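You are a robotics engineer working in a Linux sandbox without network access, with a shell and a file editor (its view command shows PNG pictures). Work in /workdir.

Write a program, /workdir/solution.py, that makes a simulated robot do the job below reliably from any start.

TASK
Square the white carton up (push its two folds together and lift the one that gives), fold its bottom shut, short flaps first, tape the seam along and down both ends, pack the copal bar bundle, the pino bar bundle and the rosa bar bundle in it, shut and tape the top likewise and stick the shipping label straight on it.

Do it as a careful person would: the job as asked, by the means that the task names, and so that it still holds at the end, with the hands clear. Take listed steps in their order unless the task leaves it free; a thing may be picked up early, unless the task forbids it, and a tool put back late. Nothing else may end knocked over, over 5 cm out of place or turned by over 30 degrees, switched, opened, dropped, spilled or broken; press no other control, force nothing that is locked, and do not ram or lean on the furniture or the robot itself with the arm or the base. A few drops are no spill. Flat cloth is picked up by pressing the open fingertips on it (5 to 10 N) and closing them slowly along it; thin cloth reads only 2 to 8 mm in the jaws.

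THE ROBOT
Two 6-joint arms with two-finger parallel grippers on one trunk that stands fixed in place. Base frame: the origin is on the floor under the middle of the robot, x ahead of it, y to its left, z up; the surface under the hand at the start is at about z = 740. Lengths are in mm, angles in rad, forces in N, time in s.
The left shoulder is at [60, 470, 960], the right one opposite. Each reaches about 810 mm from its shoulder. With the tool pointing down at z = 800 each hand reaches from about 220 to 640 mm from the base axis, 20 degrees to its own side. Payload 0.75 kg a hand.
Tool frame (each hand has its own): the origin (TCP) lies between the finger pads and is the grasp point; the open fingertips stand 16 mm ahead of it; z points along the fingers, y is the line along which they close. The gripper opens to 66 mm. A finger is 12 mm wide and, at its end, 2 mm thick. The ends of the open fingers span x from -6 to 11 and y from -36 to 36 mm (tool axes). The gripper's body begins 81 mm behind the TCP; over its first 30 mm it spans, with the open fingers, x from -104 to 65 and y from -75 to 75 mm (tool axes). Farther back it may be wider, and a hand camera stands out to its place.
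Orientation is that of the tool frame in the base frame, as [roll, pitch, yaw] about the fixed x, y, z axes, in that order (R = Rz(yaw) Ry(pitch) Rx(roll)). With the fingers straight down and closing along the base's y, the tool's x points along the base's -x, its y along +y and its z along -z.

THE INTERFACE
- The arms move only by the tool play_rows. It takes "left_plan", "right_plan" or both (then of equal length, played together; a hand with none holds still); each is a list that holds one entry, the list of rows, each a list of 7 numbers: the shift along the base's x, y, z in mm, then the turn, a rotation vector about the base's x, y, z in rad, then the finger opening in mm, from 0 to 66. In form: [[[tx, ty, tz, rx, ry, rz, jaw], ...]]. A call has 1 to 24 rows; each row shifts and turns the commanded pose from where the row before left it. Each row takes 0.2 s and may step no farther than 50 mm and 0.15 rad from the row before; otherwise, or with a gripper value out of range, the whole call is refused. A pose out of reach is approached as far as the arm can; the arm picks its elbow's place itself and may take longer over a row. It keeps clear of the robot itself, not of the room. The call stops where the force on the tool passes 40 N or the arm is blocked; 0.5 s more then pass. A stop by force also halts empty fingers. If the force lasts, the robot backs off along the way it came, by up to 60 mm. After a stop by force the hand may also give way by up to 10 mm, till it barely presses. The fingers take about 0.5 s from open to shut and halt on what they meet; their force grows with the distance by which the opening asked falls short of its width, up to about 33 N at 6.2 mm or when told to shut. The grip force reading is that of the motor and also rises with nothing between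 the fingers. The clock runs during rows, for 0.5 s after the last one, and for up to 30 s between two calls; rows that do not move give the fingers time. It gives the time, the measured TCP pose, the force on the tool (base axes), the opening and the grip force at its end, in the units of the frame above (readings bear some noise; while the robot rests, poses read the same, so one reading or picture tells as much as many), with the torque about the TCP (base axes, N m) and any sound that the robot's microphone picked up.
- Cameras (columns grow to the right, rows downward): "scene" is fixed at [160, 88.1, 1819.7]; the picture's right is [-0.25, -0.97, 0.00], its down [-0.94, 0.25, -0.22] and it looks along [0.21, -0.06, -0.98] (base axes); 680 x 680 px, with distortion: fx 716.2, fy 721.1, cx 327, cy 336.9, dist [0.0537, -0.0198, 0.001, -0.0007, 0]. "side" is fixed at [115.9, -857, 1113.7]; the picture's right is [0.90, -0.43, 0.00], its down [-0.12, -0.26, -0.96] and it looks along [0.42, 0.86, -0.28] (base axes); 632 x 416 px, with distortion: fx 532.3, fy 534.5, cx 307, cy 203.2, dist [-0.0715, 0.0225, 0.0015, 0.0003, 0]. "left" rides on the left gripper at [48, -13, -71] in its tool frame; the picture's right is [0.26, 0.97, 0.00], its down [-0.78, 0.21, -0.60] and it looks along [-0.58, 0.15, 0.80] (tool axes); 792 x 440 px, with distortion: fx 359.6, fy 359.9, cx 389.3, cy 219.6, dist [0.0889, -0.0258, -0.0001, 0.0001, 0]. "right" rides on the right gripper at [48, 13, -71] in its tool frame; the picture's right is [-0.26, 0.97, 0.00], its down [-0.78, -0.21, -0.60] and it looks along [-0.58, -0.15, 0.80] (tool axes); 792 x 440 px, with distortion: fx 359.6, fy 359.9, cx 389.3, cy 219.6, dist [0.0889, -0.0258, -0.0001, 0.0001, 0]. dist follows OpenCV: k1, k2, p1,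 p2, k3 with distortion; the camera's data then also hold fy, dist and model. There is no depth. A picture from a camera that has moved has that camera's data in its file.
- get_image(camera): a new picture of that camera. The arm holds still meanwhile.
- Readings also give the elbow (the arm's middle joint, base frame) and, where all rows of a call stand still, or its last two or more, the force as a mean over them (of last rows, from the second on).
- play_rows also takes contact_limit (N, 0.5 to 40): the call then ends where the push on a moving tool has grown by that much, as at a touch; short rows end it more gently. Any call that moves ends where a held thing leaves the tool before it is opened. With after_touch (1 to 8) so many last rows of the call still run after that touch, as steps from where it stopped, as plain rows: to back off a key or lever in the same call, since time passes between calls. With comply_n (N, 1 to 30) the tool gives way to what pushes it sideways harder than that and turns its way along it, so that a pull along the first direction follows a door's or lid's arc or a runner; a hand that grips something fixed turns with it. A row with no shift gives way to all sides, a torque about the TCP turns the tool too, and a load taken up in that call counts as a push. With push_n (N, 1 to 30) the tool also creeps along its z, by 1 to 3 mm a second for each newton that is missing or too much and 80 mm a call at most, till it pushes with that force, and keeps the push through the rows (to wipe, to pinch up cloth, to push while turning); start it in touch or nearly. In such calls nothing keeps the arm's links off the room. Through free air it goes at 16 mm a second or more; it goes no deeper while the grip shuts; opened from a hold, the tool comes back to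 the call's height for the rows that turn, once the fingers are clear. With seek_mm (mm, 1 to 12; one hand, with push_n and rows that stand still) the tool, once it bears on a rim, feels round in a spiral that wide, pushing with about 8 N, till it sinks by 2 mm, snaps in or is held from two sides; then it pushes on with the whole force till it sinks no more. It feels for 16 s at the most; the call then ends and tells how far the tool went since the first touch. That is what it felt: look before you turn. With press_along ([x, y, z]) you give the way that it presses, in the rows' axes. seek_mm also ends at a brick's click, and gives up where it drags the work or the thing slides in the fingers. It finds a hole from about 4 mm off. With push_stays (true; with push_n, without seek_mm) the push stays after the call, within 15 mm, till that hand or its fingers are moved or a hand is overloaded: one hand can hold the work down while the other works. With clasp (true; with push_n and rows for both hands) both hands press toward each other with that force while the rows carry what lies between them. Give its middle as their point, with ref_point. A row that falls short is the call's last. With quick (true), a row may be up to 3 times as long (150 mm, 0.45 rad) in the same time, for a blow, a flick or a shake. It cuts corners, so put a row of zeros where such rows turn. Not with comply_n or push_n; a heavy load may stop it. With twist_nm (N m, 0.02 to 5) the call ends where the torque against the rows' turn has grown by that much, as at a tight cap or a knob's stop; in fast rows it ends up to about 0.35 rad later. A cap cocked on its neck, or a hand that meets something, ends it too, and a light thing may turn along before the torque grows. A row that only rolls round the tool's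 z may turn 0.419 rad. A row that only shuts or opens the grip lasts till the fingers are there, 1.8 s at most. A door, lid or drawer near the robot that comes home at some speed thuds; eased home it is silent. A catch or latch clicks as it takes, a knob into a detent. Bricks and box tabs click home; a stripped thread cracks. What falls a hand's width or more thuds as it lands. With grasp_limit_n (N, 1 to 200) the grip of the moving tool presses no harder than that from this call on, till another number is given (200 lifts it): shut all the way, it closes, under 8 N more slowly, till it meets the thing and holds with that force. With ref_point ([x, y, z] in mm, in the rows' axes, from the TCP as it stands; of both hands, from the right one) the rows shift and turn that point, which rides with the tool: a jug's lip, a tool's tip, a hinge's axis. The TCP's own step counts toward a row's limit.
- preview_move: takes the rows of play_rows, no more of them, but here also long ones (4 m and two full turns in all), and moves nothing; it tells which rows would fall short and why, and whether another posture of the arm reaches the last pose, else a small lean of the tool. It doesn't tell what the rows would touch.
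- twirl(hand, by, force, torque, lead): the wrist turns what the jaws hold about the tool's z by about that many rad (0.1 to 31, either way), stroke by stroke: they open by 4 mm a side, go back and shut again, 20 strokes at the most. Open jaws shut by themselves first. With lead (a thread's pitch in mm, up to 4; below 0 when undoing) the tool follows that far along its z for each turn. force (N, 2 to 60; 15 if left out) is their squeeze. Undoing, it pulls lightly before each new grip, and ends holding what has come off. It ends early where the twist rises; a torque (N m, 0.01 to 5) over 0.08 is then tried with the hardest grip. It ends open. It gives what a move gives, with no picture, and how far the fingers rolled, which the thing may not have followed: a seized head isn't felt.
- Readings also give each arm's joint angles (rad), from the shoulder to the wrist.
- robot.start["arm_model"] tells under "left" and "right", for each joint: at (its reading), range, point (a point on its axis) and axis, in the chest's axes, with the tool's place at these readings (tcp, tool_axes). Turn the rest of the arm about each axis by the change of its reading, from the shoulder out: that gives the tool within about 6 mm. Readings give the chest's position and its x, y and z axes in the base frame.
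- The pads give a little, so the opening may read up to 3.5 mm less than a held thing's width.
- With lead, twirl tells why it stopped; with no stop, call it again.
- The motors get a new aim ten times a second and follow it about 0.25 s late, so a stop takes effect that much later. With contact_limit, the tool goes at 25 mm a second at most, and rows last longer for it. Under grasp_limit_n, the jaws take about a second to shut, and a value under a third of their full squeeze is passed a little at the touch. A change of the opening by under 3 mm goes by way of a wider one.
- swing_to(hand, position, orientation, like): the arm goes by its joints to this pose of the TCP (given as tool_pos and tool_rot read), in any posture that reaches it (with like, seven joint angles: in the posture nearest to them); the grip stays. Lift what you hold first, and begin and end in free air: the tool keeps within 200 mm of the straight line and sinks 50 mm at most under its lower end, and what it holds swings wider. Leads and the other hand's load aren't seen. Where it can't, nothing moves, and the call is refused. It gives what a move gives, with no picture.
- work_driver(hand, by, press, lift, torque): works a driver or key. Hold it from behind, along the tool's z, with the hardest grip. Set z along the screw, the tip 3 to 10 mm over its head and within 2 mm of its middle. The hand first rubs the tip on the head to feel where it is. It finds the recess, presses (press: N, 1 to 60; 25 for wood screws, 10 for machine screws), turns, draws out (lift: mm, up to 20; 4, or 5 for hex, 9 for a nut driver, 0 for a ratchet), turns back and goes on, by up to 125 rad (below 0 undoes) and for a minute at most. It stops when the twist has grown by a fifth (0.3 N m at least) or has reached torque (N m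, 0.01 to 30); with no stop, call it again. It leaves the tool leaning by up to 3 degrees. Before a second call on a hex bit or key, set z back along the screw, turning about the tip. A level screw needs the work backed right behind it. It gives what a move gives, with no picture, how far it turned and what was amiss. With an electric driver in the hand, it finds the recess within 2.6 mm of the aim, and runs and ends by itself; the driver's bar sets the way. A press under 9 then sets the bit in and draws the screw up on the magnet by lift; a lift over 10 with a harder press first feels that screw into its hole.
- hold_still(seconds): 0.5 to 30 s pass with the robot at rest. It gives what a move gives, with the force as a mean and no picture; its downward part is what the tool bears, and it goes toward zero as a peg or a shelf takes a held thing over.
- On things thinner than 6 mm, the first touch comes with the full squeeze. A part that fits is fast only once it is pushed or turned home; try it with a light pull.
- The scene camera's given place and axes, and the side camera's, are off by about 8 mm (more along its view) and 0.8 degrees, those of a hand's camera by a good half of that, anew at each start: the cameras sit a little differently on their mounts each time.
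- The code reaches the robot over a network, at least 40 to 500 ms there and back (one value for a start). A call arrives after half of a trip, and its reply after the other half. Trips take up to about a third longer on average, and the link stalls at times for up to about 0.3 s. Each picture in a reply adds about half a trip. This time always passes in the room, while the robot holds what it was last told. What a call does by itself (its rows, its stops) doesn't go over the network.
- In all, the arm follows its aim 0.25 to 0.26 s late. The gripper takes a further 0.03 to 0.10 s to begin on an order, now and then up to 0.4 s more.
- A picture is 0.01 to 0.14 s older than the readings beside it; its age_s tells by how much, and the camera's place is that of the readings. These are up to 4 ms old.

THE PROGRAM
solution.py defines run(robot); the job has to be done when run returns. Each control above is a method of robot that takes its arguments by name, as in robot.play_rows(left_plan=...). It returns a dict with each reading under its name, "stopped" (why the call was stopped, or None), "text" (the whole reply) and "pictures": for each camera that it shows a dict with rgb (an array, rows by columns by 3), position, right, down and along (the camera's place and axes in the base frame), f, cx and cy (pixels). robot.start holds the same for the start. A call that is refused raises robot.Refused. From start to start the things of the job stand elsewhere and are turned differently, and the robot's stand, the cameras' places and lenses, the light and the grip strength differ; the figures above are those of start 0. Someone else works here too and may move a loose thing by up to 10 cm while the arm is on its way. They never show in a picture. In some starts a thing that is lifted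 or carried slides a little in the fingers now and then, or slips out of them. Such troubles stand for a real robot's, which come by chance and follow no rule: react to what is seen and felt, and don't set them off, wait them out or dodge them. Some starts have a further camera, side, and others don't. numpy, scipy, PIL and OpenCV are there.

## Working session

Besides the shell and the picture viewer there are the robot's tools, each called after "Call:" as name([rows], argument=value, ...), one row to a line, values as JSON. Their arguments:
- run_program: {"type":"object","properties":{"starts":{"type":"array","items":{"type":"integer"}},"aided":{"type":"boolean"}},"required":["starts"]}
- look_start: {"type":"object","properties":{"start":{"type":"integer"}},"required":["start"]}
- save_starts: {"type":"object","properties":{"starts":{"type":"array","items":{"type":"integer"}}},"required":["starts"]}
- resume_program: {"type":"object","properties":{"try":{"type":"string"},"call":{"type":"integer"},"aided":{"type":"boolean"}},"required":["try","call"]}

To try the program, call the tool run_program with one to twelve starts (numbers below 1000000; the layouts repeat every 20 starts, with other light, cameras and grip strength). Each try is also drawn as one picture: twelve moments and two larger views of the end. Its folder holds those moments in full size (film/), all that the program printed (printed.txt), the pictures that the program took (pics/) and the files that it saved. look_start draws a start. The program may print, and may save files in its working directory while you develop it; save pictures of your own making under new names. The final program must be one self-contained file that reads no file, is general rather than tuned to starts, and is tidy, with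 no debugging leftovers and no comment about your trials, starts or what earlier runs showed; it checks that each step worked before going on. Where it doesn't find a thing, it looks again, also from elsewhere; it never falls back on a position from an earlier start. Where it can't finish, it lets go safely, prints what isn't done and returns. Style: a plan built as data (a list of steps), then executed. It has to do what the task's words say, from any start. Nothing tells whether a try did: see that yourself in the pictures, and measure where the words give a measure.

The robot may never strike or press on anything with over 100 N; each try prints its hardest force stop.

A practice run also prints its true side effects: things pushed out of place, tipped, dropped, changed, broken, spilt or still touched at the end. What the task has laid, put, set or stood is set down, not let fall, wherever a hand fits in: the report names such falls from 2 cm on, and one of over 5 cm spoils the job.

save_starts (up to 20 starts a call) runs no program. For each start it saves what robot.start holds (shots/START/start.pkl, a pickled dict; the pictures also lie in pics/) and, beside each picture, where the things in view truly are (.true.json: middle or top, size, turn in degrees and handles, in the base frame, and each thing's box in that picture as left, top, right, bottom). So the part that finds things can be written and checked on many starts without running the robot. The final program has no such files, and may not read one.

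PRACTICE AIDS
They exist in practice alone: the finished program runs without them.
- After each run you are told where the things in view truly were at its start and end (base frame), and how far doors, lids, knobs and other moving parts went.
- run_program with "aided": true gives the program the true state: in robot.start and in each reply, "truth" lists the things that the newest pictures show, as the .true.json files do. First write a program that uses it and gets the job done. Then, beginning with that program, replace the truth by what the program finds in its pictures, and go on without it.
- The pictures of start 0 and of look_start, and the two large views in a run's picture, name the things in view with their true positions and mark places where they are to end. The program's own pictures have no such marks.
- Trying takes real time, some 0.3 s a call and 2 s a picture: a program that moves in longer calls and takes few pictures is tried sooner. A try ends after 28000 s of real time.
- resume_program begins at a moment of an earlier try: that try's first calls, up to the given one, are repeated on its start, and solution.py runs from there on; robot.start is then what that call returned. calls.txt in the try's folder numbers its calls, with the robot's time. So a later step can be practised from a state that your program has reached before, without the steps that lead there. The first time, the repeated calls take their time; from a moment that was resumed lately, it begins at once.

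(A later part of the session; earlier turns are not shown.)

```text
truly, at the start (base frame, mm): white carton middle [449.0, -223.0, 742.0], turned -85.0 degrees; copal bar bundle middle [340.0, -18.0, 753.0], turned -82.0 degrees; white carton inside top [407.0, -227.0, 808.0], turned -85.0 degrees; pino bar bundle middle [363.0, 47.0, 753.0], turned -90.0 degrees; rosa bar bundle middle [366.0, 208.0, 753.0], turned -165.0 degrees; shipping label middle [510.0, 9.0, 815.0], turned -88.0 degrees; white carton back bottom flap middle [380.0, -360.0, 750.0], turned to 0.0 degrees (shut 90.0, open 0.0); white carton back wall middle [461.0, -353.0, 750.0], turned to 178.0 degrees (shut 90.0, open 0.0); white carton front bottom flap middle [368.0, -231.0, 742.0], turned to 0.0 degrees (shut 90.0, open 0.0); white carton left bottom flap middle [368.0, -191.0, 748.0], turned to 0.0 degrees (shut 90.0, open 0.0); white carton right bottom flap middle [388.0, -400.0, 744.0], turned to -0.0 degrees (shut 90.0, open 0.0); white carton left wall middle [445.0, -183.0, 748.0], turned to 2.0 degrees (shut 90.0, open 0.0); white carton back top flap middle [542.0, -345.0, 750.0], turned to 0.0 degrees (shut 90.0, open 0.0); white carton front top flap middle [530.0, -216.0, 742.0], turned to 0.0 degrees (shut 90.0, open 0.0); white carton left top flap middle [522.0, -176.0, 748.0], turned to 0.0 degrees (shut 90.0, open 0.0); leaflet middle [734.0, -241.0, 873.0], turned -90.0 degrees
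truly, at the end (base frame, mm): white carton middle [334.0, -66.0, 742.0], turned -69.0 degrees; copal bar bundle middle [279.0, 216.0, 753.0], turned -179.0 degrees; white carton inside top [295.0, -81.0, 808.0], turned -69.0 degrees; pino bar bundle middle [517.0, 169.0, 753.0], turned -90.0 degrees; rosa bar bundle middle [366.0, 208.0, 753.0], turned -165.0 degrees; shipping label middle [510.0, 9.0, 815.0], turned -88.0 degrees; white carton back bottom flap middle [296.0, -195.0, 819.0], turned to 0.2 degrees (shut 90.0, open 0.0); white carton back wall middle [372.0, -166.0, 819.0], turned to 145.8 degrees (shut 90.0, open 0.0); white carton right bottom flap middle [318.0, -243.0, 779.0], turned to -0.0 degrees (shut 90.0, open 0.0); white carton left wall middle [316.0, -17.0, 782.0], turned to 34.2 degrees (shut 90.0, open 0.0); white carton left bottom flap middle [244.0, -44.0, 782.0], turned to 0.0 degrees (shut 90.0, open 0.0); white carton right wall middle [391.0, -215.0, 779.0], turned to 34.2 degrees (shut 90.0, open 0.0); white carton left top flap middle [388.0, 11.0, 782.0], turned to -0.1 degrees (shut 90.0, open 0.0); white carton back top flap middle [448.0, -138.0, 819.0], turned to 0.0 degrees (shut 90.0, open 0.0); white carton front bottom flap middle [258.0, -94.0, 742.0], turned to 0.4 degrees (shut 90.0, open 0.0); white carton right top flap middle [463.0, -188.0, 779.0], turned to 0.0 degrees (shut 90.0, open 0.0)
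truly, parts that move: white carton back bottom flap turns from 90 (shut) to 0 (open) degrees: 0 at the start, 0 to 0.2 on the way, 0.2 at the end; white carton back wall turns from 90 (shut) to 0 (open) degrees: 178 at the start, 96.8 to 178 on the way, 145.8 at the end; white carton front bottom flap turns from 90 (shut) to 0 (open) degrees: 0 at the start, 0 to 0.5 on the way, 0.4 at the end; white carton left bottom flap turns from 90 (shut) to 0 (open) degrees: 0 at the start, -0.1 to 0.1 on the way, 0 at the end; white carton right bottom flap turns from 90 (shut) to 0 (open) degrees: -0 at the start, -0 to -0 on the way, -0 at the end; white carton left wall turns from 90 (shut) to 0 (open) degrees: 2 at the start, 2 to 83.3 on the way, 34.2 at the end; white carton back top flap turns from 90 (shut) to 0 (open) degrees: 0 at the start, 0 to 0 on the way, 0 at the end; white carton front top flap turns from 90 (shut) to 0 (open) degrees: 0 at the start, 0 to 1.2 on the way, 1.2 at the end

start 56: the program ran to its end; ended at 750 s after 363 calls; force stops 0; side effects: none; picture: runs/070_start56/film.png
truly, at the start (base frame, mm): white carton middle [384.0, -191.0, 742.0], turned -100.0 degrees; copal bar bundle middle [384.0, -14.0, 753.0], turned -85.0 degrees; white carton inside top [343.0, -183.0, 808.0], turned -100.0 degrees; pino bar bundle middle [347.0, 69.0, 753.0], turned -98.0 degrees; rosa bar bundle middle [360.0, 159.0, 753.0], turned -73.0 degrees; shipping label middle [544.0, 97.0, 815.0], turned -106.0 degrees; white carton back wall middle [360.0, -318.0, 750.0], turned to 178.0 degrees (shut 90.0, open 0.0); white carton left wall middle [391.0, -151.0, 748.0], turned to 2.0 degrees (shut 90.0, open 0.0); white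 carton front bottom flap middle [304.0, -176.0, 742.0], turned to 0.0 degrees (shut 90.0, open 0.0); white carton back bottom flap middle [280.0, -304.0, 750.0], turned to 0.0 degrees (shut 90.0, open 0.0); white carton left bottom flap middle [315.0, -137.0, 748.0], turned to 0.0 degrees (shut 90.0, open 0.0); white carton front top flap middle [464.0, -205.0, 742.0], turned to 0.0 degrees (shut 90.0, open 0.0); white carton back top flap middle [440.0, -333.0, 750.0], turned to 0.0 degrees (shut 90.0, open 0.0); white carton left top flap middle [467.0, -165.0, 748.0], turned to 0.0 degrees (shut 90.0, open 0.0); white carton right wall middle [353.0, -358.0, 744.0], turned to 2.0 degrees (shut 90.0, open 0.0); white carton right bottom flap middle [277.0, -344.0, 744.0], turned to -0.0 degrees (shut 90.0, open 0.0)
truly, at the end (base frame, mm): white carton middle [396.0, -94.0, 854.0], turned 138.0 degrees; copal bar bundle middle [577.0, 220.0, 753.0], turned -89.0 degrees; white carton inside top [352.0, -144.0, 896.0], turned 138.0 degrees; pino bar bundle middle [338.0, 294.0, 753.0], turned -90.0 degrees; rosa bar bundle middle [360.0, 218.0, 753.0], turned -90.0 degrees; shipping label middle [544.0, 97.0, 815.0], turned -106.0 degrees; white carton back bottom flap middle [322.0, -172.0, 922.0], turned to 53.2 degrees (shut 90.0, open 0.0); white carton right bottom flap middle [295.0, -95.0, 897.0], turned to 91.7 degrees (shut 90.0, open 0.0); white carton front bottom flap middle [379.0, -114.0, 922.0], turned to 53.1 degrees (shut 90.0, open 0.0); white carton right wall middle [270.0, -72.0, 854.0], turned to 88.1 degrees (shut 90.0, open 0.0); white carton back wall middle [305.0, -192.0, 854.0], turned to 91.9 degrees (shut 90.0, open 0.0); white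 carton left bottom flap middle [406.0, -191.0, 899.0], turned to 88.9 degrees (shut 90.0, open 0.0); white carton right top flap middle [271.0, -72.0, 777.0], turned to -0.0 degrees (shut 90.0, open 0.0); white carton left wall middle [430.0, -214.0, 854.0], turned to 88.1 degrees (shut 90.0, open 0.0); white carton back top flap middle [305.0, -191.0, 773.0], turned to 0.9 degrees (shut 90.0, open 0.0); white carton front top flap middle [396.0, -94.0, 773.0], turned to 0.5 degrees (shut 90.0, open 0.0)
truly, parts that move: white carton back wall turns from 90 (shut) to 0 (open) degrees: 178 at the start, 45 to 178 on the way, 91.9 at the end; white carton left wall turns from 90 (shut) to 0 (open) degrees: 2 at the start, 2 to 135 on the way, 88.1 at the end; white carton front bottom flap turns from 90 (shut) to 0 (open) degrees: 0 at the start, 0 to 90.3 on the way, 53.1 at the end; white carton back bottom flap turns from 90 (shut) to 0 (open) degrees: 0 at the start, -0.2 to 90.4 on the way, 53.2 at the end; white carton left bottom flap turns from 90 (shut) to 0 (open) degrees: 0 at the start, 0 to 147.4 on the way, 88.9 at the end; white carton front top flap turns from 90 (shut) to 0 (open) degrees: 0 at the start, 0 to 1.9 on the way, 0.5 at the end; white carton back top flap turns from 90 (shut) to 0 (open) degrees: 0 at the start, 0 to 1.4 on the way, 0.9 at the end; white carton left top flap turns from 90 (shut) to 0 (open) degrees: 0 at the start, 0 to 0 on the way, -0 at the end

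start 59: the program ran to its end; ended at 477 s after 258 calls; force stops 0; side effects: none; picture: runs/070_start59/film.png
truly, at the start (base frame, mm): white carton middle [356.0, -160.0, 742.0], turned -124.0 degrees; copal bar bundle middle [288.0, 9.0, 753.0], turned -80.0 degrees; white carton inside top [321.0, -137.0, 808.0], turned -124.0 degrees; pino bar bundle middle [332.0, 84.0, 753.0], turned -93.0 degrees; rosa bar bundle middle [302.0, 226.0, 753.0], turned 26.0 degrees; shipping label middle [489.0, 104.0, 815.0], turned -75.0 degrees; white carton left bottom flap middle [314.0, -84.0, 748.0], turned to 0.0 degrees (shut 90.0, open 0.0); white carton left wall middle [378.0, -126.0, 748.0], turned to 2.0 degrees (shut 90.0, open 0.0); white carton front bottom flap middle [288.0, -115.0, 742.0], turned to 0.0 degrees (shut 90.0, open 0.0); white carton back wall middle [284.0, -268.0, 750.0], turned to 178.0 degrees (shut 90.0, open 0.0); white carton back bottom flap middle [217.0, -223.0, 750.0], turned to 0.0 degrees (shut 90.0, open 0.0); white carton left top flap middle [443.0, -169.0, 748.0], turned to 0.0 degrees (shut 90.0, open 0.0); white carton front top flap middle [424.0, -205.0, 742.0], turned to 0.0 degrees (shut 90.0, open 0.0); white carton back top flap middle [352.0, -313.0, 750.0], turned to 0.0 degrees (shut 90.0, open 0.0); label feeder middle [526.0, 113.0, 777.0], turned -75.0 degrees; leaflet middle [635.0, -206.0, 873.0], turned -89.0 degrees
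truly, at the end (base frame, mm): white carton middle [380.0, -64.0, 742.0], turned -79.0 degrees; copal bar bundle middle [421.0, 314.0, 753.0], turned -89.0 degrees; white carton inside top [339.0, -72.0, 809.0], turned -79.0 degrees; pino bar bundle middle [459.0, 240.0, 753.0], turned -90.0 degrees; rosa bar bundle middle [302.0, 226.0, 753.0], turned 26.0 degrees; shipping label middle [489.0, 104.0, 815.0], turned -75.0 degrees; white carton back bottom flap middle [323.0, -191.0, 809.0], turned to 0.1 degrees (shut 90.0, open 0.0); white carton back wall middle [402.0, -175.0, 809.0], turned to 150.9 degrees (shut 90.0, open 0.0); white carton right bottom flap middle [336.0, -239.0, 774.0], turned to 0.4 degrees (shut 90.0, open 0.0); white carton right wall middle [412.0, -224.0, 774.0], turned to 29.1 degrees (shut 90.0, open 0.0); white carton left bottom flap middle [294.0, -31.0, 777.0], turned to -0.1 degrees (shut 90.0, open 0.0); white carton left wall middle [370.0, -16.0, 777.0], turned to 29.1 degrees (shut 90.0, open 0.0); white carton back top flap middle [482.0, -159.0, 809.0], turned to 0.0 degrees (shut 90.0, open 0.0); white carton front bottom flap middle [300.0, -80.0, 742.0], turned to 1.0 degrees (shut 90.0, open 0.0); white carton left top flap middle [446.0, 0.0, 778.0], turned to -1.1 degrees (shut 90.0, open 0.0); white carton right top flap middle [488.0, -208.0, 774.0], turned to 0.2 degrees (shut 90.0, open 0.0)
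truly, parts that move: white carton left bottom flap turns from 90 (shut) to 0 (open) degrees: 0 at the start, -0.1 to 0.1 on the way, -0.1 at the end; white carton left wall turns from 90 (shut) to 0 (open) degrees: 2 at the start, 2 to 76.3 on the way, 29.1 at the end; white carton front bottom flap turns from 90 (shut) to 0 (open) degrees: 0 at the start, 0 to 1.2 on the way, 1 at the end; white carton back wall turns from 90 (shut) to 0 (open) degrees: 178 at the start, 103.7 to 178 on the way, 150.9 at the end; white carton back bottom flap turns from 90 (shut) to 0 (open) degrees: 0 at the start, 0 to 0.1 on the way, 0.1 at the end; white carton left top flap turns from 90 (shut) to 0 (open) degrees: 0 at the start, -1.1 to 0.3 on the way, -1.1 at the end; white carton front top flap turns from 90 (shut) to 0 (open) degrees: 0 at the start, -0.2 to 1.2 on the way, -0.2 at the end; white carton back top flap turns from 90 (shut) to 0 (open) degrees: 0 at the start, 0 to 0 on the way, 0 at the end

start 52: the program ran to its end; ended at 544 s after 297 calls; force stops 1, the hardest at 40 N; side effects: none; picture: runs/070_start52/film.png
truly, at the start (base frame, mm): white carton middle [446.0, -233.0, 742.0], turned -80.0 degrees; copal bar bundle middle [343.0, -68.0, 753.0], turned -93.0 degrees; white carton inside top [405.0, -240.0, 808.0], turned -80.0 degrees; pino bar bundle middle [360.0, 3.0, 753.0], turned -99.0 degrees; rosa bar bundle middle [330.0, 162.0, 753.0], turned 55.0 degrees; shipping label middle [516.0, -31.0, 815.0], turned -79.0 degrees; white carton left bottom flap middle [363.0, -207.0, 748.0], turned to 0.0 degrees (shut 90.0, open 0.0); white carton front bottom flap middle [366.0, -247.0, 742.0], turned to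 0.0 degrees (shut 90.0, open 0.0); white carton left wall middle [439.0, -194.0, 748.0], turned to 2.0 degrees (shut 90.0, open 0.0); white carton back bottom flap middle [389.0, -375.0, 750.0], turned to 0.0 degrees (shut 90.0, open 0.0); white carton left top flap middle [515.0, -180.0, 748.0], turned to 0.0 degrees (shut 90.0, open 0.0); white carton back wall middle [469.0, -361.0, 750.0], turned to 178.0 degrees (shut 90.0, open 0.0); label feeder middle [553.0, -24.0, 777.0], turned -79.0 degrees; white carton front top flap middle [526.0, -219.0, 742.0], turned to 0.0 degrees (shut 90.0, open 0.0); white carton right bottom flap middle [400.0, -414.0, 744.0], turned to -0.0 degrees (shut 90.0, open 0.0); white carton back top flap middle [549.0, -347.0, 750.0], turned to 0.0 degrees (shut 90.0, open 0.0)
truly, at the end (base frame, mm): white carton middle [378.0, -189.0, 742.0], turned -78.0 degrees; copal bar bundle middle [457.0, 247.0, 753.0], turned -118.0 degrees; white carton inside top [337.0, -198.0, 808.0], turned -78.0 degrees; pino bar bundle middle [560.0, 140.0, 753.0], turned -91.0 degrees; rosa bar bundle middle [357.0, 215.0, 753.0], turned 64.0 degrees; shipping label middle [516.0, -31.0, 815.0], turned -79.0 degrees; white carton back bottom flap middle [323.0, -328.0, 781.0], turned to 0.0 degrees (shut 90.0, open 0.0); white carton right bottom flap middle [336.0, -369.0, 759.0], turned to 0.0 degrees (shut 90.0, open 0.0); white carton left bottom flap middle [293.0, -163.0, 763.0], turned to 0.0 degrees (shut 90.0, open 0.0); white carton back wall middle [403.0, -312.0, 781.0], turned to 164.4 degrees (shut 90.0, open 0.0); white carton left wall middle [369.0, -147.0, 763.0], turned to 15.6 degrees (shut 90.0, open 0.0); white carton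 front bottom flap middle [298.0, -205.0, 742.0], turned to 0.3 degrees (shut 90.0, open 0.0); white carton left top flap middle [445.0, -132.0, 763.0], turned to 0.0 degrees (shut 90.0, open 0.0); white carton back top flap middle [483.0, -296.0, 781.0], turned to 0.0 degrees (shut 90.0, open 0.0); label feeder middle [553.0, -24.0, 777.0], turned -79.0 degrees; white carton front top flap middle [458.0, -173.0, 742.0], turned to 0.2 degrees (shut 90.0, open 0.0)
truly, parts that move: white carton left bottom flap turns from 90 (shut) to 0 (open) degrees: 0 at the start, 0 to 0 on the way, 0 at the end; white carton front bottom flap turns from 90 (shut) to 0 (open) degrees: 0 at the start, 0 to 0.3 on the way, 0.3 at the end; white carton left wall turns from 90 (shut) to 0 (open) degrees: 2 at the start, 2 to 83.2 on the way, 15.6 at the end; white carton back bottom flap turns from 90 (shut) to 0 (open) degrees: 0 at the start, 0 to 0 on the way, 0 at the end; white carton left top flap turns from 90 (shut) to 0 (open) degrees: 0 at the start, 0 to 0 on the way, 0 at the end; white carton back wall turns from 90 (shut) to 0 (open) degrees: 178 at the start, 96.8 to 178 on the way, 164.4 at the end; white carton front top flap turns from 90 (shut) to 0 (open) degrees: 0 at the start, 0 to 0.2 on the way, 0.2 at the end; white carton right bottom flap turns from 90 (shut) to 0 (open) degrees: -0 at the start, -0 to -0 on the way, 0 at the end

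start 61: the program ran to its end; ended at 818 s after 424 calls; force stops 0; side effects: none; picture: runs/070_start61/film.png
truly, at the start (base frame, mm): white carton middle [391.0, -101.0, 742.0], turned -114.0 degrees; copal bar bundle middle [405.0, 73.0, 753.0], turned -89.0 degrees; white carton inside top [352.0, -84.0, 808.0], turned -114.0 degrees; pino bar bundle middle [351.0, 158.0, 753.0], turned -96.0 degrees; rosa bar bundle middle [362.0, 300.0, 753.0], turned 138.0 degrees; shipping label middle [544.0, 186.0, 815.0], turned -104.0 degrees; label feeder middle [581.0, 176.0, 777.0], turned -104.0 degrees; white carton left bottom flap middle [336.0, -33.0, 748.0], turned to 0.0 degrees (shut 90.0, open 0.0); white carton front bottom flap middle [316.0, -68.0, 742.0], turned to 0.0 degrees (shut 90.0, open 0.0); white carton back bottom flap middle [264.0, -186.0, 750.0], turned to 0.0 degrees (shut 90.0, open 0.0); white carton left wall middle [407.0, -64.0, 748.0], turned to 2.0 degrees (shut 90.0, open 0.0); white carton back wall middle [338.0, -219.0, 750.0], turned to 178.0 degrees (shut 90.0, open 0.0); white carton right bottom flap middle [251.0, -225.0, 744.0], turned to -0.0 degrees (shut 90.0, open 0.0); white carton right wall middle [322.0, -256.0, 744.0], turned to 2.0 degrees (shut 90.0, open 0.0); white carton left top flap middle [478.0, -95.0, 748.0], turned to 0.0 degrees (shut 90.0, open 0.0); white carton front top flap middle [465.0, -134.0, 742.0], turned to 0.0 degrees (shut 90.0, open 0.0)
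truly, at the end (base frame, mm): white carton middle [284.0, -220.0, 790.0], turned 126.0 degrees; copal bar bundle middle [296.0, -205.0, 760.0], turned -144.0 degrees; white carton inside top [338.0, -180.0, 748.0], turned 126.0 degrees; pino bar bundle middle [373.0, -147.0, 760.0], turned -144.0 degrees; rosa bar bundle middle [335.0, -176.0, 760.0], turned 36.0 degrees; shipping label middle [544.0, 186.0, 815.0], turned -104.0 degrees; white carton front top flap middle [264.0, -234.0, 861.0], turned to -46.8 degrees (shut 90.0, open 0.0); white carton right top flap middle [294.0, -120.0, 833.0], turned to 92.3 degrees (shut 90.0, open 0.0); white carton back top flap middle [410.0, -124.0, 860.0], turned to -48.9 degrees (shut 90.0, open 0.0); white carton right wall middle [274.0, -93.0, 790.0], turned to 88.7 degrees (shut 90.0, open 0.0); white carton left top flap middle [380.0, -239.0, 835.0], turned to 88.7 degrees (shut 90.0, open 0.0); white carton back wall middle [390.0, -139.0, 790.0], turned to 91.3 degrees (shut 90.0, open 0.0); white carton left wall middle [400.0, -265.0, 790.0], turned to 88.7 degrees (shut 90.0, open 0.0); white carton front bottom flap middle [311.0, -200.0, 742.0], turned to 90.0 degrees (shut 90.0, open 0.0); white carton left bottom flap middle [380.0, -239.0, 745.0], turned to 89.6 degrees (shut 90.0, open 0.0); white carton back bottom flap middle [363.0, -158.0, 742.0], turned to 90.0 degrees (shut 90.0, open 0.0)
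truly, parts that move: white carton left bottom flap turns from 90 (shut) to 0 (open) degrees: 0 at the start, -0.7 to 146.8 on the way, 89.6 at the end; white carton front bottom flap turns from 90 (shut) to 0 (open) degrees: 0 at the start, -0.1 to 90.4 on the way, 90 at the end; white carton back bottom flap turns from 90 (shut) to 0 (open) degrees: 0 at the start, -0.5 to 90.4 on the way, 90 at the end; white carton left wall turns from 90 (shut) to 0 (open) degrees: 2 at the start, 2 to 135 on the way, 88.7 at the end; white carton back wall turns from 90 (shut) to 0 (open) degrees: 178 at the start, 45 to 178 on the way, 91.3 at the end; white carton right bottom flap turns from 90 (shut) to 0 (open) degrees: -0 at the start, -1.3 to 152.9 on the way, 89.7 at the end; white carton right wall turns from 90 (shut) to 0 (open) degrees: 2 at the start, 2 to 135 on the way, 88.7 at the end; white carton left top flap turns from 90 (shut) to 0 (open) degrees: 0 at the start, 0 to 146.8 on the way, 88.7 at the end

start 62: the program did not end by itself; ended at 54 s after 32 calls; force stops 0; side effects: none; picture: runs/070_start62/film.png
truly, at the start (base frame, mm): white carton middle [399.0, -104.0, 742.0], turned -87.0 degrees; copal bar bundle middle [290.0, 90.0, 753.0], turned -89.0 degrees; white carton inside top [357.0, -106.0, 808.0], turned -87.0 degrees; pino bar bundle middle [289.0, 142.0, 753.0], turned -90.0 degrees; rosa bar bundle middle [345.0, 267.0, 753.0], turned 101.0 degrees; shipping label middle [472.0, 112.0, 815.0], turned -87.0 degrees; white carton left bottom flap middle [319.0, -68.0, 748.0], turned to 0.0 degrees (shut 90.0, open 0.0); white carton front bottom flap middle [317.0, -108.0, 742.0], turned to 0.0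 degrees (shut 90.0, open 0.0); white carton left wall middle [397.0, -64.0, 748.0], turned to 2.0 degrees (shut 90.0, open 0.0); white carton back bottom flap middle [323.0, -238.0, 750.0], turned to 0.0 degrees (shut 90.0, open 0.0); white carton left top flap middle [474.0, -61.0, 748.0], turned to 0.0 degrees (shut 90.0, open 0.0); white carton back wall middle [405.0, -234.0, 750.0], turned to 178.0 degrees (shut 90.0, open 0.0); white carton front top flap middle [480.0, -101.0, 742.0], turned to 0.0 degrees (shut 90.0, open 0.0); white carton right bottom flap middle [329.0, -278.0, 744.0], turned to -0.0 degrees (shut 90.0, open 0.0); white carton right wall middle [406.0, -274.0, 744.0], turned to 2.0 degrees (shut 90.0, open 0.0); white carton back top flap middle [486.0, -230.0, 750.0], turned to 0.0 degrees (shut 90.0, open 0.0)
truly, at the end (base frame, mm): white carton middle [399.0, -104.0, 742.0], turned -87.0 degrees; copal bar bundle middle [290.0, 90.0, 753.0], turned -89.0 degrees; white carton inside top [357.0, -106.0, 808.0], turned -87.0 degrees; pino bar bundle middle [289.0, 142.0, 753.0], turned -90.0 degrees; rosa bar bundle middle [345.0, 267.0, 753.0], turned 101.0 degrees; shipping label middle [472.0, 112.0, 815.0], turned -87.0 degrees; red tape gun middle [468.0, -477.0, 769.0], turned -10.0 degrees; white carton right bottom flap middle [329.0, -278.0, 744.0], turned to -0.0 degrees (shut 90.0, open 0.0); clear sliding lid middle [315.0, 718.0, 749.0], turned -90.0 degrees; white carton right wall middle [406.0, -274.0, 744.0], turned to 2.0 degrees (shut 90.0, open 0.0); white carton back bottom flap middle [323.0, -238.0, 750.0], turned to 0.0 degrees (shut 90.0, open 0.0); canela bar bundle middle [485.0, 713.0, 757.0], turned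 0.0 degrees; white carton back wall middle [405.0, -234.0, 750.0], turned to 178.0 degrees (shut 90.0, open 0.0); white carton right top flap middle [484.0, -271.0, 744.0], turned to -0.0 degrees (shut 90.0, open 0.0); white carton back top flap middle [486.0, -230.0, 750.0], turned to 0.0 degrees (shut 90.0, open 0.0)
truly, parts that move: white carton left bottom flap turns from 90 (shut) to 0 (open) degrees: 0 at the start, 0 to 0 on the way, 0 at the end; white carton front bottom flap turns from 90 (shut) to 0 (open) degrees: 0 at the start, 0 to 0 on the way, 0 at the end; white carton left wall turns from 90 (shut) to 0 (open) degrees: 2 at the start, 2 to 2 on the way, 2 at the end; white carton back bottom flap turns from 90 (shut) to 0 (open) degrees: 0 at the start, 0 to 0 on the way, 0 at the end; white carton left top flap turns from 90 (shut) to 0 (open) degrees: 0 at the start, 0 to 0 on the way, 0 at the end; white carton back wall turns from 90 (shut) to 0 (open) degrees: 178 at the start, 178 to 178 on the way, 178 at the end; white carton front top flap turns from 90 (shut) to 0 (open) degrees: 0 at the start, 0 to 0 on the way, 0 at the end; white carton right bottom flap turns from 90 (shut) to 0 (open) degrees: -0 at the start, -0 to -0 on the way, -0 at the end

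start 63: the program ran to its end; ended at 438 s after 266 calls; force stops 0; side effects: none; picture: runs/070_start63/film.png
truly, at the start (base frame, mm): copal bar bundle middle [278.0, 37.0, 753.0], turned -90.0 degrees; white carton inside top [219.0, -126.0, 808.0], turned -86.0 degrees; pino bar bundle middle [299.0, 100.0, 753.0], turned -88.0 degrees; rosa bar bundle middle [351.0, 265.0, 753.0], turned -164.0 degrees; shipping label middle [474.0, 120.0, 815.0], turned -52.0 degrees; label feeder middle [504.0, 143.0, 777.0], turned -52.0 degrees; white carton left top flap middle [336.0, -77.0, 748.0], turned to 0.0 degrees (shut 90.0, open 0.0); white carton front top flap middle [342.0, -117.0, 742.0], turned to 0.0 degrees (shut 90.0, open 0.0); white carton left wall middle [258.0, -83.0, 748.0], turned to 2.0 degrees (shut 90.0, open 0.0); white carton back top flap middle [351.0, -247.0, 750.0], turned to 0.0 degrees (shut 90.0, open 0.0); white carton left bottom flap middle [181.0, -88.0, 748.0], turned to 0.0 degrees (shut 90.0, open 0.0); white carton back wall middle [270.0, -252.0, 750.0], turned to 178.0 degrees (shut 90.0, open 0.0); white carton front bottom flap middle [180.0, -128.0, 742.0], turned to 0.0 degrees (shut 90.0, open 0.0); white carton right top flap middle [350.0, -287.0, 744.0], turned to -0.0 degrees (shut 90.0, open 0.0); white carton right wall middle [273.0, -293.0, 744.0], turned to 2.0 degrees (shut 90.0, open 0.0); white carton back bottom flap middle [189.0, -258.0, 750.0], turned to 0.0 degrees (shut 90.0, open 0.0)
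truly, at the end (base frame, mm): white carton middle [390.0, -77.0, 742.0], turned -85.0 degrees; copal bar bundle middle [474.0, 355.0, 753.0], turned -90.0 degrees; white carton inside top [348.0, -80.0, 808.0], turned -85.0 degrees; pino bar bundle middle [496.0, 281.0, 753.0], turned -90.0 degrees; rosa bar bundle middle [351.0, 265.0, 753.0], turned -164.0 degrees; shipping label middle [474.0, 120.0, 815.0], turned -52.0 degrees; white carton back bottom flap middle [318.0, -193.0, 815.0], turned to 0.1 degrees (shut 90.0, open 0.0); white carton back wall middle [399.0, -186.0, 816.0], turned to 147.5 degrees (shut 90.0, open 0.0); white carton right bottom flap middle [326.0, -243.0, 777.0], turned to 0.0 degrees (shut 90.0, open 0.0); white carton left bottom flap middle [308.0, -32.0, 780.0], turned to 0.0 degrees (shut 90.0, open 0.0); white carton right wall middle [403.0, -237.0, 777.0], turned to 32.5 degrees (shut 90.0, open 0.0); white carton left wall middle [385.0, -26.0, 780.0], turned to 32.5 degrees (shut 90.0, open 0.0); white carton back top flap middle [480.0, -179.0, 815.0], turned to 0.1 degrees (shut 90.0, open 0.0); white carton left top flap middle [463.0, -19.0, 780.0], turned to 0.0 degrees (shut 90.0, open 0.0); white carton front bottom flap middle [309.0, -84.0, 742.0], turned to 0.2 degrees (shut 90.0, open 0.0); white carton right top flap middle [480.0, -231.0, 777.0], turned to 0.1 degrees (shut 90.0, open 0.0)
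truly, parts that move: white carton left top flap turns from 90 (shut) to 0 (open) degrees: 0 at the start, 0 to 0 on the way, 0 at the end; white carton front top flap turns from 90 (shut) to 0 (open) degrees: 0 at the start, 0 to 0.4 on the way, 0.4 at the end; white carton left wall turns from 90 (shut) to 0 (open) degrees: 2 at the start, 2 to 76.4 on the way, 32.5 at the end; white carton back top flap turns from 90 (shut) to 0 (open) degrees: 0 at the start, 0 to 0.1 on the way, 0.1 at the end; white carton left bottom flap turns from 90 (shut) to 0 (open) degrees: 0 at the start, 0 to 0 on the way, 0 at the end; white carton back wall turns from 90 (shut) to 0 (open) degrees: 178 at the start, 103.6 to 178 on the way, 147.5 at the end; white carton front bottom flap turns from 90 (shut) to 0 (open) degrees: 0 at the start, 0 to 0.2 on the way, 0.2 at the end; white carton right top flap turns from 90 (shut) to 0 (open) degrees: -0 at the start, -0 to 0.2 on the way, 0.1 at the end

start 64: the program ran to its end; ended at 1079 s after 490 calls; force stops 0; side effects: order label is still touched; picture: runs/070_start64/film.png
truly, at the start (base frame, mm): white carton middle [377.0, -93.0, 742.0], turned -88.0 degrees; copal bar bundle middle [352.0, 61.0, 753.0], turned -81.0 degrees; white carton inside top [335.0, -95.0, 808.0], turned -88.0 degrees; pino bar bundle middle [299.0, 151.0, 753.0], turned -110.0 degrees; rosa bar bundle middle [296.0, 290.0, 753.0], turned 119.0 degrees; shipping label middle [471.0, 183.0, 815.0], turned -72.0 degrees; white carton left wall middle [376.0, -53.0, 748.0], turned to 2.0 degrees (shut 90.0, open 0.0); white carton left bottom flap middle [298.0, -56.0, 748.0], turned to 0.0 degrees (shut 90.0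, open 0.0); white carton front bottom flap middle [296.0, -96.0, 742.0], turned to 0.0 degrees (shut 90.0, open 0.0); white carton left top flap middle [453.0, -50.0, 748.0], turned to 0.0 degrees (shut 90.0, open 0.0); white carton front top flap middle [459.0, -90.0, 742.0], turned to 0.0 degrees (shut 90.0, open 0.0); white carton back wall middle [383.0, -223.0, 750.0], turned to 178.0 degrees (shut 90.0, open 0.0); white carton back bottom flap middle [302.0, -226.0, 750.0], turned to 0.0 degrees (shut 90.0, open 0.0); white carton back top flap middle [464.0, -219.0, 750.0], turned to 0.0 degrees (shut 90.0, open 0.0); leaflet middle [627.0, -122.0, 873.0], turned -86.0 degrees; white carton right wall middle [384.0, -263.0, 744.0], turned to 2.0 degrees (shut 90.0, open 0.0)
truly, at the end (base frame, mm): white carton middle [278.0, -212.0, 790.0], turned 133.0 degrees; shipping label middle [309.0, -189.0, 924.0], turned -137.0 degrees; white carton left top flap middle [376.0, -220.0, 834.0], turned to 90.0 degrees (shut 90.0, open 0.0); white carton front top flap middle [302.0, -189.0, 838.0], turned to 90.2 degrees (shut 90.0, open 0.0); white carton right top flap middle [276.0, -112.0, 833.0], turned to 91.6 degrees (shut 90.0, open 0.0); white carton back top flap middle [350.0, -142.0, 838.0], turned to 90.3 degrees (shut 90.0, open 0.0); white carton left wall middle [399.0, -244.0, 790.0], turned to 89.3 degrees (shut 90.0, open 0.0); white carton right wall middle [253.0, -88.0, 790.0], turned to 89.3 degrees (shut 90.0, open 0.0); white carton back wall middle [375.0, -119.0, 790.0], turned to 90.7 degrees (shut 90.0, open 0.0); red tape gun middle [462.0, -479.0, 769.0], turned -13.0 degrees; leaflet middle [627.0, -122.0, 873.0], turned -86.0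 degrees
truly, parts that move: white carton left wall turns from 90 (shut) to 0 (open) degrees: 2 at the start, 2 to 135 on the way, 89.3 at the end; white carton left bottom flap turns from 90 (shut) to 0 (open) degrees: 0 at the start, 0 to 147.2 on the way, 89.7 at the end; white carton front bottom flap turns from 90 (shut) to 0 (open) degrees: 0 at the start, 0 to 90.4 on the way, 90 at the end; white carton left top flap turns from 90 (shut) to 0 (open) degrees: 0 at the start, 0 to 147.1 on the way, 90 at the end; white carton front top flap turns from 90 (shut) to 0 (open) degrees: 0 at the start, -64.4 to 90.3 on the way, 90.2 at the end; white carton back wall turns from 90 (shut) to 0 (open) degrees: 178 at the start, 45 to 178 on the way, 90.7 at the end; white carton back bottom flap turns from 90 (shut) to 0 (open) degrees: 0 at the start, -0.3 to 90.4 on the way, 90 at the end; white carton back top flap turns from 90 (shut) to 0 (open) degrees: 0 at the start, -64.1 to 90.4 on the way, 90.3 at the end

start 66: the program ran to its end; ended at 393 s after 225 calls; force stops 0; side effects: none; picture: runs/070_start66/film.png
truly, at the start (base frame, mm): white carton middle [298.0, -111.0, 742.0], turned -95.0 degrees; copal bar bundle middle [306.0, 66.0, 753.0], turned -93.0 degrees; white carton inside top [256.0, -107.0, 808.0], turned -95.0 degrees; pino bar bundle middle [328.0, 143.0, 753.0], turned -83.0 degrees; rosa bar bundle middle [290.0, 225.0, 753.0], turned -90.0 degrees; shipping label middle [487.0, 180.0, 815.0], turned -78.0 degrees; white carton left wall middle [301.0, -71.0, 748.0], turned to 2.0 degrees (shut 90.0, open 0.0); white carton left top flap middle [378.0, -77.0, 748.0], turned to 0.0 degrees (shut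 90.0, open 0.0); white carton front top flap middle [379.0, -117.0, 742.0], turned to 0.0 degrees (shut 90.0, open 0.0); label feeder middle [524.0, 188.0, 777.0], turned -78.0 degrees; white carton left bottom flap middle [224.0, -64.0, 748.0], turned to 0.0 degrees (shut 90.0, open 0.0); white carton back wall middle [287.0, -240.0, 750.0], turned to 178.0 degrees (shut 90.0, open 0.0); white carton back top flap middle [368.0, -247.0, 750.0], turned to 0.0 degrees (shut 90.0, open 0.0); white carton front bottom flap middle [217.0, -104.0, 742.0], turned to 0.0 degrees (shut 90.0, open 0.0); white carton back bottom flap middle [206.0, -234.0, 750.0], turned to 0.0 degrees (shut 90.0, open 0.0); leaflet middle [674.0, -169.0, 873.0], turned -92.0 degrees
truly, at the end (base frame, mm): white carton middle [378.0, 21.0, 780.0], turned -73.0 degrees; copal bar bundle middle [323.0, 305.0, 753.0], turned -90.0 degrees; white carton inside top [345.0, -14.0, 842.0], turned -73.0 degrees; pino bar bundle middle [328.0, 143.0, 753.0], turned -83.0 degrees; rosa bar bundle middle [290.0, 225.0, 753.0], turned -90.0 degrees; shipping label middle [487.0, 180.0, 815.0], turned -78.0 degrees; white carton left bottom flap middle [294.0, 29.0, 829.0], turned to 0.0 degrees (shut 90.0, open 0.0); white carton back bottom flap middle [339.0, -128.0, 799.0], turned to 0.0 degrees (shut 90.0, open 0.0); white carton left wall middle [368.0, 53.0, 829.0], turned to 28.1 degrees (shut 90.0, open 0.0); white carton left top flap middle [442.0, 76.0, 829.0], turned to -0.1 degrees (shut 90.0, open 0.0); white carton back wall middle [417.0, -103.0, 799.0], turned to 151.9 degrees (shut 90.0, open 0.0); white carton right bottom flap middle [352.0, -158.0, 750.0], turned to 0.8 degrees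 (shut 90.0, open 0.0); white carton front bottom flap middle [300.0, -3.0, 780.0], turned to 0.7 degrees (shut 90.0, open 0.0); white carton right wall middle [426.0, -135.0, 749.0], turned to 28.1 degrees (shut 90.0, open 0.0); white carton back top flap middle [494.0, -79.0, 799.0], turned to 0.0 degrees (shut 90.0, open 0.0); white carton front top flap middle [455.0, 45.0, 780.0], turned to 1.3 degrees (shut 90.0, open 0.0)
truly, parts that move: white carton left wall turns from 90 (shut) to 0 (open) degrees: 2 at the start, 2 to 76.6 on the way, 28.1 at the end; white carton left top flap turns from 90 (shut) to 0 (open) degrees: 0 at the start, -0.2 to 0 on the way, -0.1 at the end; white carton front top flap turns from 90 (shut) to 0 (open) degrees: 0 at the start, 0 to 1.3 on the way, 1.3 at the end; white carton left bottom flap turns from 90 (shut) to 0 (open) degrees: 0 at the start, 0 to 0 on the way, 0 at the end; white carton back wall turns from 90 (shut) to 0 (open) degrees: 178 at the start, 103.4 to 178 on the way, 151.9 at the end; white carton back top flap turns from 90 (shut) to 0 (open) degrees: 0 at the start, 0 to 0 on the way, 0 at the end; white carton front bottom flap turns from 90 (shut) to 0 (open) degrees: 0 at the start, 0 to 0.7 on the way, 0.7 at the end; white carton back bottom flap turns from 90 (shut) to 0 (open) degrees: 0 at the start, 0 to 0 on the way, 0 at the end
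```

```bash
cd /workdir/dev; cat f; ./f 070 230
```

```text
#!/bin/bash
# f RUN [width] : only failures with their step header and the last sighting
for d in /workdir/runs/$1*; do echo "* $(basename $d)"; awk '/^=/{h=$0; s=""} /^see|^grip/{s=$0} /^!!|BAD|LOST|EXC|thud|^#[0-9]|^END \[/{if(h)print h; h=""; if(s&&s!=$0&&/^!!/)print s; s=""; print}' $d/out.txt | sed 's/Could not//; s/; .*;.*//' | cut -c1-${2:-150}; done
* 070_start48
=16 turn_over #268 442s [349 -107 -59] k-90 z114 o87 f[90 92 90 90]
see carton #289 [355 -107 -90] k89 z53 o87 f[-1 4 3 4] s[7,4,6,6] moved[5 0 -1] err[1 2 -1 0 0 -1 4 3 -15] BAD
=31 stick_label #478 801s
EXC AttributeError("'DevRig' object has no attribute 'robot'") ['grip_on:SUP.clear()
END [358 -146 -42] k90 z50 o87 f[90 91 90 90] low [90 90 90 90] copal[-4 -48 8]/1/0 pino[-7 48 8]/-0/0 rosa[-5 4 8]/-0/0 label[3 -35 185]/-0/39
* 070_start50
=6 square_up #77 152s [373 -119 -83]
see carton #83 [374 -118 -83] s[9] moved[0 0 0] err[1 0 3 0]
!!  square the carton: the fold does not give.
=25 fold_long_flaps #400 930s [341 -186 -55] k90 z50 o87 f[-48 92 -48 89]
#403 play_rows | l [420 -87 867] F[-3 2 1] w54 | r [215 -252 860] F[0 -1 0] w0
#0 right hand out of reach,approached as far as the arm can row 3 (row 3: the arm would meet the robot's body; short by 7.0 mm and 0.0 rad)
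!!  fold the long top flaps: a move was cut short (out of reach).
=25 fold_long_flaps #425 995s [342 -184 -56] k90 z50 o87 f[-48 92 -48 89]
#428 play_rows | l [422 -89 866] F[1 0 2] w54 | r [215 -251 860] F[1 0 1] w0
#0 right hand out of reach,approached as far as the arm can row 3 (row 3: the arm would meet the robot's body; short by 9.0 mm and 0.0 rad)
!!  fold the long top flaps: a move was cut short (out of reach).
=25 fold_long_flaps #450 1088s [345 -183 -57] k90 z50 o87 f[-48 92 -48 89]
#452 play_rows | l [425 -90 864] F[0 0 3] w54 | r [216 -249 857] F[1 0 2] w0
#0 right hand out of reach,approached as far as the arm can row 3 (row 3: the arm would meet the robot's body; short by 6.0 mm and 0.0 rad)
!!  fold the long top flaps: a move was cut short (out of reach).
see carton #463 [345 -182 -57] k89 z50 o87 f[-44 91 -50 87] s[8] moved[0 0 0] err[0 0 0 0 0 4 -1 -2 -2]
!! Not done: fold the long top flaps
END [345 -183 -57] k90 z50 o87 f[-48 92 -48 89] low [90 90 90 90] copal[-5 -48 8]/0/0 pino[-7 48 8]/0/0 rosa[-9 1 8]/-1/0 label[-198 314 75]/71/0
* 070_start51
=14 check_tape #229 425s
see carton #237 [365 -154 -44] k-90 z115 o87 f[90 90 90 90] s[8] moved[0 1 0] err[0 1 1 0 0 -1 -2 -1 0]
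!!  check the tape on the bottom: the tape has gaps.
=29 check_tape #529 1007s
see carton #537 [357 -154 -42] k90 z51 o87 f[90 90 90 90] s[7,7] moved[0 0 0] err[-1 2 1 0 0 -1 -2 0 0]
!!  check the tape on the top: the tape has gaps.
=29 check_tape #595 1160s
see carton #603 [356 -153 -42] k90 z52 o87 f[90 90 90 90] s[7,7] moved[0 0 0] err[0 2 2 0 0 0 -2 0 0]
!!  check the tape on the top: the tape has gaps.
=29 check_tape #661 1313s
see carton #669 [356 -152 -42] k90 z52 o87 f[90 90 90 90] s[7,7] moved[0 0 0] err[-1 1 2 0 0 0 -1 0 0]
!!  check the tape on the top: the tape has gaps.
see carton #678 [357 -151 -42] k90 z51 o87 f[90 90 90 90] s[8] moved[0 0 0] err[0 2 1 0 0 0 -2 0 0]
!! Not done: check the tape on the top
END [357 -153 -42] k90 z50 o87 f[90 92 90 90] low [90 90 90 90] copal[0 -49 8]/0/0 pino[-6 47 8]/0/0 rosa[-1 0 8]/0/0 label[0 242 75]/37/0
* 070_start52
=2 make_room #35 60s [450 -235 -79]
see rosa #43 [333 159 -35] s[8] moved[1 1 0] err[3 0 -3 0]
!!  lay the rosa bundle aside: the rosa bundle is not in the hand.
=6 square_up #148 245s [375 -193 -74]
see carton #178 [360 -146 -76] k0 z68 o37 f[0 0 0 0] s[1,9,9] moved[-16 47 -2] err[1 1 -1 0 1 0 0 0 0]
!!  square the carton: the carton is not square.
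=6 square_up #215 379s [379 -192 -78] k0 z69 o8 f[0 0 0 0]
see carton #238 [368 -138 -80] k0 z67 o36 f[0 0 0 0] s[1,2,2,2,1] moved[-12 54 -2] err[1 1 -1 0 1 0 0 0 0]
!!  square the carton: the carton is not square.
=6 square_up #275 505s [378 -192 -77] k-0 z69 o9 f[0 0 0 0]
#286 play_rows | l [343 -91 742] F[1 1 2] w0 | r [416 -425 762] F[1 -1 1] w0
!!  square the carton: a move was cut short (stopped in row 5 (left hand): the force on the tool passed its limit at 40 N (the readings are from after the stop); the commanded pose is now the measured one).
see carton #297 [382 -191 -78] k0 z68 o16 f[0 0 0 0] s[9] moved[3 1 -1] err[0 1 0 0 0 0 0 0 0]
!! Not done: square the carton
END [381 -191 -78] k0 z69 o16 f[0 0 0 0] low [0 0 0 0] copal[-412 164 0]/51/0 pino[-286 244 0]/78/0 rosa[-400 60 0]/53/0 label[-127 167 75]/90/0
* 070_start53
=6 square_up #117 170s [358 -117 -73]
see carton #148 [325 -26 -79] k0 z71 o34 f[0 0 0 0] s[2,2,2,1,1] moved[-33 91 -6] err[0 0 3 0 -1 0 0 0 0]
!!  square the carton: the carton is not square.
=6 square_up #186 278s [381 -134 -71]
see carton #219 [341 -61 -72] k0 z70 o34 f[0 0 0 0] s[2,2,1,1,3] moved[-42 73 -1] err[-1 0 2 0 0 0 0 0 0]
!!  square the carton: the carton is not square.
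=6 square_up #256 390s [381 -134 -71] k-0 z69 o9 f[0 0 0 0]
see carton #285 [335 -63 -69] k0 z70 o34 f[0 0 0 0] s[2,2,1,1,1] moved[-46 72 2] err[0 0 1 0 0 0 0 0 0]
!!  square the carton: the carton is not square.
see carton #294 [335 -63 -70] k0 z69 o34 f[0 0 0 0] s[9] moved[0 0 0] err[0 0 1 0 0 0 0 0 0]
!! Not done: square the carton
END [335 -63 -69] k-0 z69 o34 f[0 0 0 0] low [1 0 0 0] copal[-283 48 0]/-20/0 pino[-155 254 0]/69/0 rosa[-245 126 0]/-6/0 label[-8 191 75]/71/0
* 070_start56
=12 tape_seam #210 403s [358 -149 -42] k-90 z114 o89 f[90 92 90 91]
heard #211 {'thud': 1}
#211 play_rows | l [327 -130 910] F[-2 3 6] w54 | r [462 -456 1069] F[-1 0 0] w0
!!  tape the bottom: a move was cut short (stopped in row 21 (right hand): the held thing left the tool; the commanded pose is now the measured one).
=11 take_gun #233 459s [357 -151 -42] k-90 z114 o87 f[90 92 90 90]
LOST gun #256 [0,4,0,0,0,0,0,0,0,0,0,0] (array([234,-589,767]),73,176)
#269 play_rows | l [331 -131 909] F[1 -2 9] w54 | r [35 -432 982] F[0 2 -2] w66
#0 right hand out of reach,approached as far as the arm can row 21 (row 21: the arm would meet the robot's body; short by 2.0 mm and 0.052 rad)
LOST gun #269 [1,0,0,0,0,0,0,0,0,0] (array([234,-589,767]),73,176)
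!!  take the tape gun for the bottom: the right hand cannot reach there.
=11 take_gun #298 596s [356 -149 -41] k-90 z114 o87 f[90 92 90 90]
#307 play_rows | l [329 -127 909] F[0 -2 10] w54 | r [34 -433 984] F[0 1 -2] w66
#0 right hand out of reach,approached as far as the arm can row 22 (row 22: the arm would meet the robot's body; short by 3.0 mm and 0.087 rad)
LOST gun #307 [1,0,0,0,0,0,0,0,0,0] (array([234,-589,767]),73,176)
!!  take the tape gun for the bottom: the right hand cannot reach there.
=11 take_gun #336 688s [354 -147 -41] k-90 z114 o88 f[90 92 90 91]
#345 play_rows | l [326 -126 909] F[1 -2 10] w54 | r [35 -431 982] F[-1 1 -2] w66
#0 right hand out of reach,approached as far as the arm can row 21 (row 21: the arm would meet the robot's body; short by 4.0 mm and 0.087 rad)
LOST gun #345 [1,0,0,0,0,0,0,0,0,0] (array([234,-589,767]),73,176)
!!  take the tape gun for the bottom: the right hand cannot reach there.
see carton #363 [354 -144 -41] k-90 z114 o88 f[53 92 51 88] s[5,7,7,5,7] moved[-2 1 0] err[1 0 0 0 0 0 0 -2 -1]
!! Not done: take the tape gun for the bottom
END [353 -145 -41] k-90 z114 o88 f[53 92 53 89] low [0 0 1 0] copal[-71 422 0]/42/0 pino[-299 319 0]/41/0 rosa[-232 277 0]/41/0 label[-14 308 75]/25/0
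* 070_start59
=6 square_up #104 183s [395 -130 -87]
see carton #134 [388 -44 -99] k0 z71 o31 f[0 0 0 0] s[1,1,3,9,9] moved[-5 86 -11] err[0 1 2 0 0 0 0 0 0]
!!  square the carton: the carton is not square.
=6 square_up #172 305s [394 -138 -82]
see carton #203 [378 -67 -87] k0 z71 o30 f[0 0 0 0] s[1,3,3,3,9] moved[-14 70 -4] err[0 1 2 0 0 -1 0 0 0]
!!  square the carton: the carton is not square.
=6 square_up #226 406s [394 -117 -83] k0 z69 o8 f[0 0 0 0]
see carton #249 [383 -55 -78] k0 z73 o28 f[0 0 0 0] s[1,3,3,3,9] moved[-9 62 6] err[-1 2 4 0 -1 0 0 0 1]
!!  square the carton: the carton is not square.
see carton #258 [383 -55 -78] k0 z73 o29 f[0 0 0 0] s[9] moved[0 -1 0] err[-1 1 4 0 0 0 0 0 1]
!! Not done: square the carton
END [384 -56 -77] k0 z69 o29 f[0 0 0 -1] low [1 0 0 0] copal[-362 116 0]/80/0 pino[-282 138 0]/79/0 rosa[-300 -19 0]/15/0 label[-143 141 75]/-86/0
* 070_start61
=25 fold_long_flaps #360 678s [339 -187 -53] k90 z50 o89 f[-47 92 -49 88]
#363 play_rows | l [412 -88 868] F[1 0 0] w54 | r [210 -256 865] F[1 0 2] w0
#0 right hand out of reach,approached as far as the arm can row 3 (row 3: the arm would meet the robot's body; short by 14.0 mm and 0.0 rad)
!!  fold the long top flaps: a move was cut short (out of reach).
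=25 fold_long_flaps #385 734s [339 -185 -54] k90 z50 o89 f[-47 92 -49 89]
#388 play_rows | l [416 -88 868] F[2 -2 1] w54 | r [211 -252 863] F[0 0 1] w0
#0 right hand out of reach,approached as far as the arm can row 3 (row 3: the arm would meet the robot's body; short by 10.0 mm and 0.0 rad)
!!  fold the long top flaps: a move was cut short (out of reach).
=25 fold_long_flaps #410 789s [341 -184 -54] k90 z50 o89 f[-47 92 -49 89]
#413 play_rows | l [417 -88 867] F[0 -1 2] w54 | r [213 -252 861] F[1 -1 1] w0
#0 right hand out of reach,approached as far as the arm can row 3 (row 3: the arm would meet the robot's body; short by 10.0 mm and 0.0 rad)
!!  fold the long top flaps: a move was cut short (out of reach).
see carton #424 [341 -183 -54] k90 z49 o89 f[-44 92 -47 88] s[7,1] moved[0 0 0] err[-1 1 -1 0 0 3 -1 2 -1]
!! Not done: fold the long top flaps
END [341 -184 -54] k90 z50 o89 f[-47 92 -49 89] low [90 90 90 90] copal[-3 -48 8]/-0/0 pino[-5 48 8]/-0/0 rosa[-4 0 8]/-0/0 label[-172 383 75]/40/0
* 070_start62
* 070_start63
=6 square_up #104 164s [393 -140 -84]
see carton #135 [387 -73 -86] k0 z68 o32 f[0 0 0 0] s[2,9,9] moved[-7 64 -2] err[0 1 -1 0 0 0 0 0 0]
!!  square the carton: the carton is not square.
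=6 square_up #172 272s [396 -139 -84]
see carton #195 [391 -73 -86] k0 z67 o32 f[0 0 0 0] s[2,8,8] moved[-6 64 -2] err[0 1 -1 0 0 0 0 0 0]
!!  square the carton: the carton is not square.
=6 square_up #232 372s [394 -139 -83]
see carton #257 [392 -81 -86] k0 z67 o33 f[0 0 0 0] s[2,8,8] moved[-4 56 -2] err[0 1 -1 0 0 0 0 0 0]
!!  square the carton: the carton is not square.
see carton #266 [392 -81 -86] k0 z67 o33 f[0 0 0 0] s[9] moved[0 0 0] err[0 1 -2 0 0 0 0 0 0]
!! Not done: square the carton
END [391 -83 -86] k-0 z69 o32 f[0 0 0 0] low [0 0 0 0] copal[-423 120 0]/85/0 pino[-348 136 0]/85/0 rosa[-344 -10 0]/11/0 label[-189 100 75]/-57/0
* 070_start64
=3 make_room #35 62s
see pino #43 [306 149 -21] s[8] moved[1 -2 -1] err[-2 1 0 -1]
!!  lay the pino bundle aside: the pino bundle is not in the hand.
=31 stick_label #479 1042s
EXC AttributeError("'DevRig' object has no attribute 'robot'") ['grip_on:SUP.clear()
END [335 -169 -47] k90 z50 o89 f[90 92 90 90] low [90 90 90 90] copal[2 -48 8]/-0/0 pino[0 48 8]/-0/0 rosa[4 -2 8]/-0/0 label[5 -28 184]/-0/39
* 070_start66
=6 square_up #77 118s [393 -62 -79]
see carton #105 [376 6 -80] k0 z70 o31 f[0 0 0 0] s[1,3,3,3,9] moved[-18 68 -1] err[1 0 1 0 -1 0 0 0 0]
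!!  square the carton: the carton is not square.
=6 square_up #143 214s [396 -71 -77]
LOST carton #184 [2,2,1,1,1,1,1,1,3,3,1,1] [384 2 -72] k-0 z102 o28 f[1 1 0 0]
!!  square the carton: the carton is not square.
=5 bring #198 311s [384 2 -72] k-0 z102 o28 f[1 1 0 0]
!!  place the flat carton: there is no room for the carton.
=5 bring #207 338s
!!  place the flat carton: there is no room for the carton.
=5 bring #216 365s
!!  place the flat carton: there is no room for the carton.
see carton #225 [384 2 -72] k-0 z102 o28 f[1 1 0 0] s[8] moved[0 0 0] err[0 0 0 0 0 0 0 0 0]
!! Not done: place the flat carton
END [384 2 -72] k-0 z102 o28 f[1 1 0 0] low [1 1 0 0] copal[-311 32 0]/73/0 pino[-155 -11 0]/80/0 rosa[-245 -23 0]/73/0 label[-143 151 75]/85/0
```

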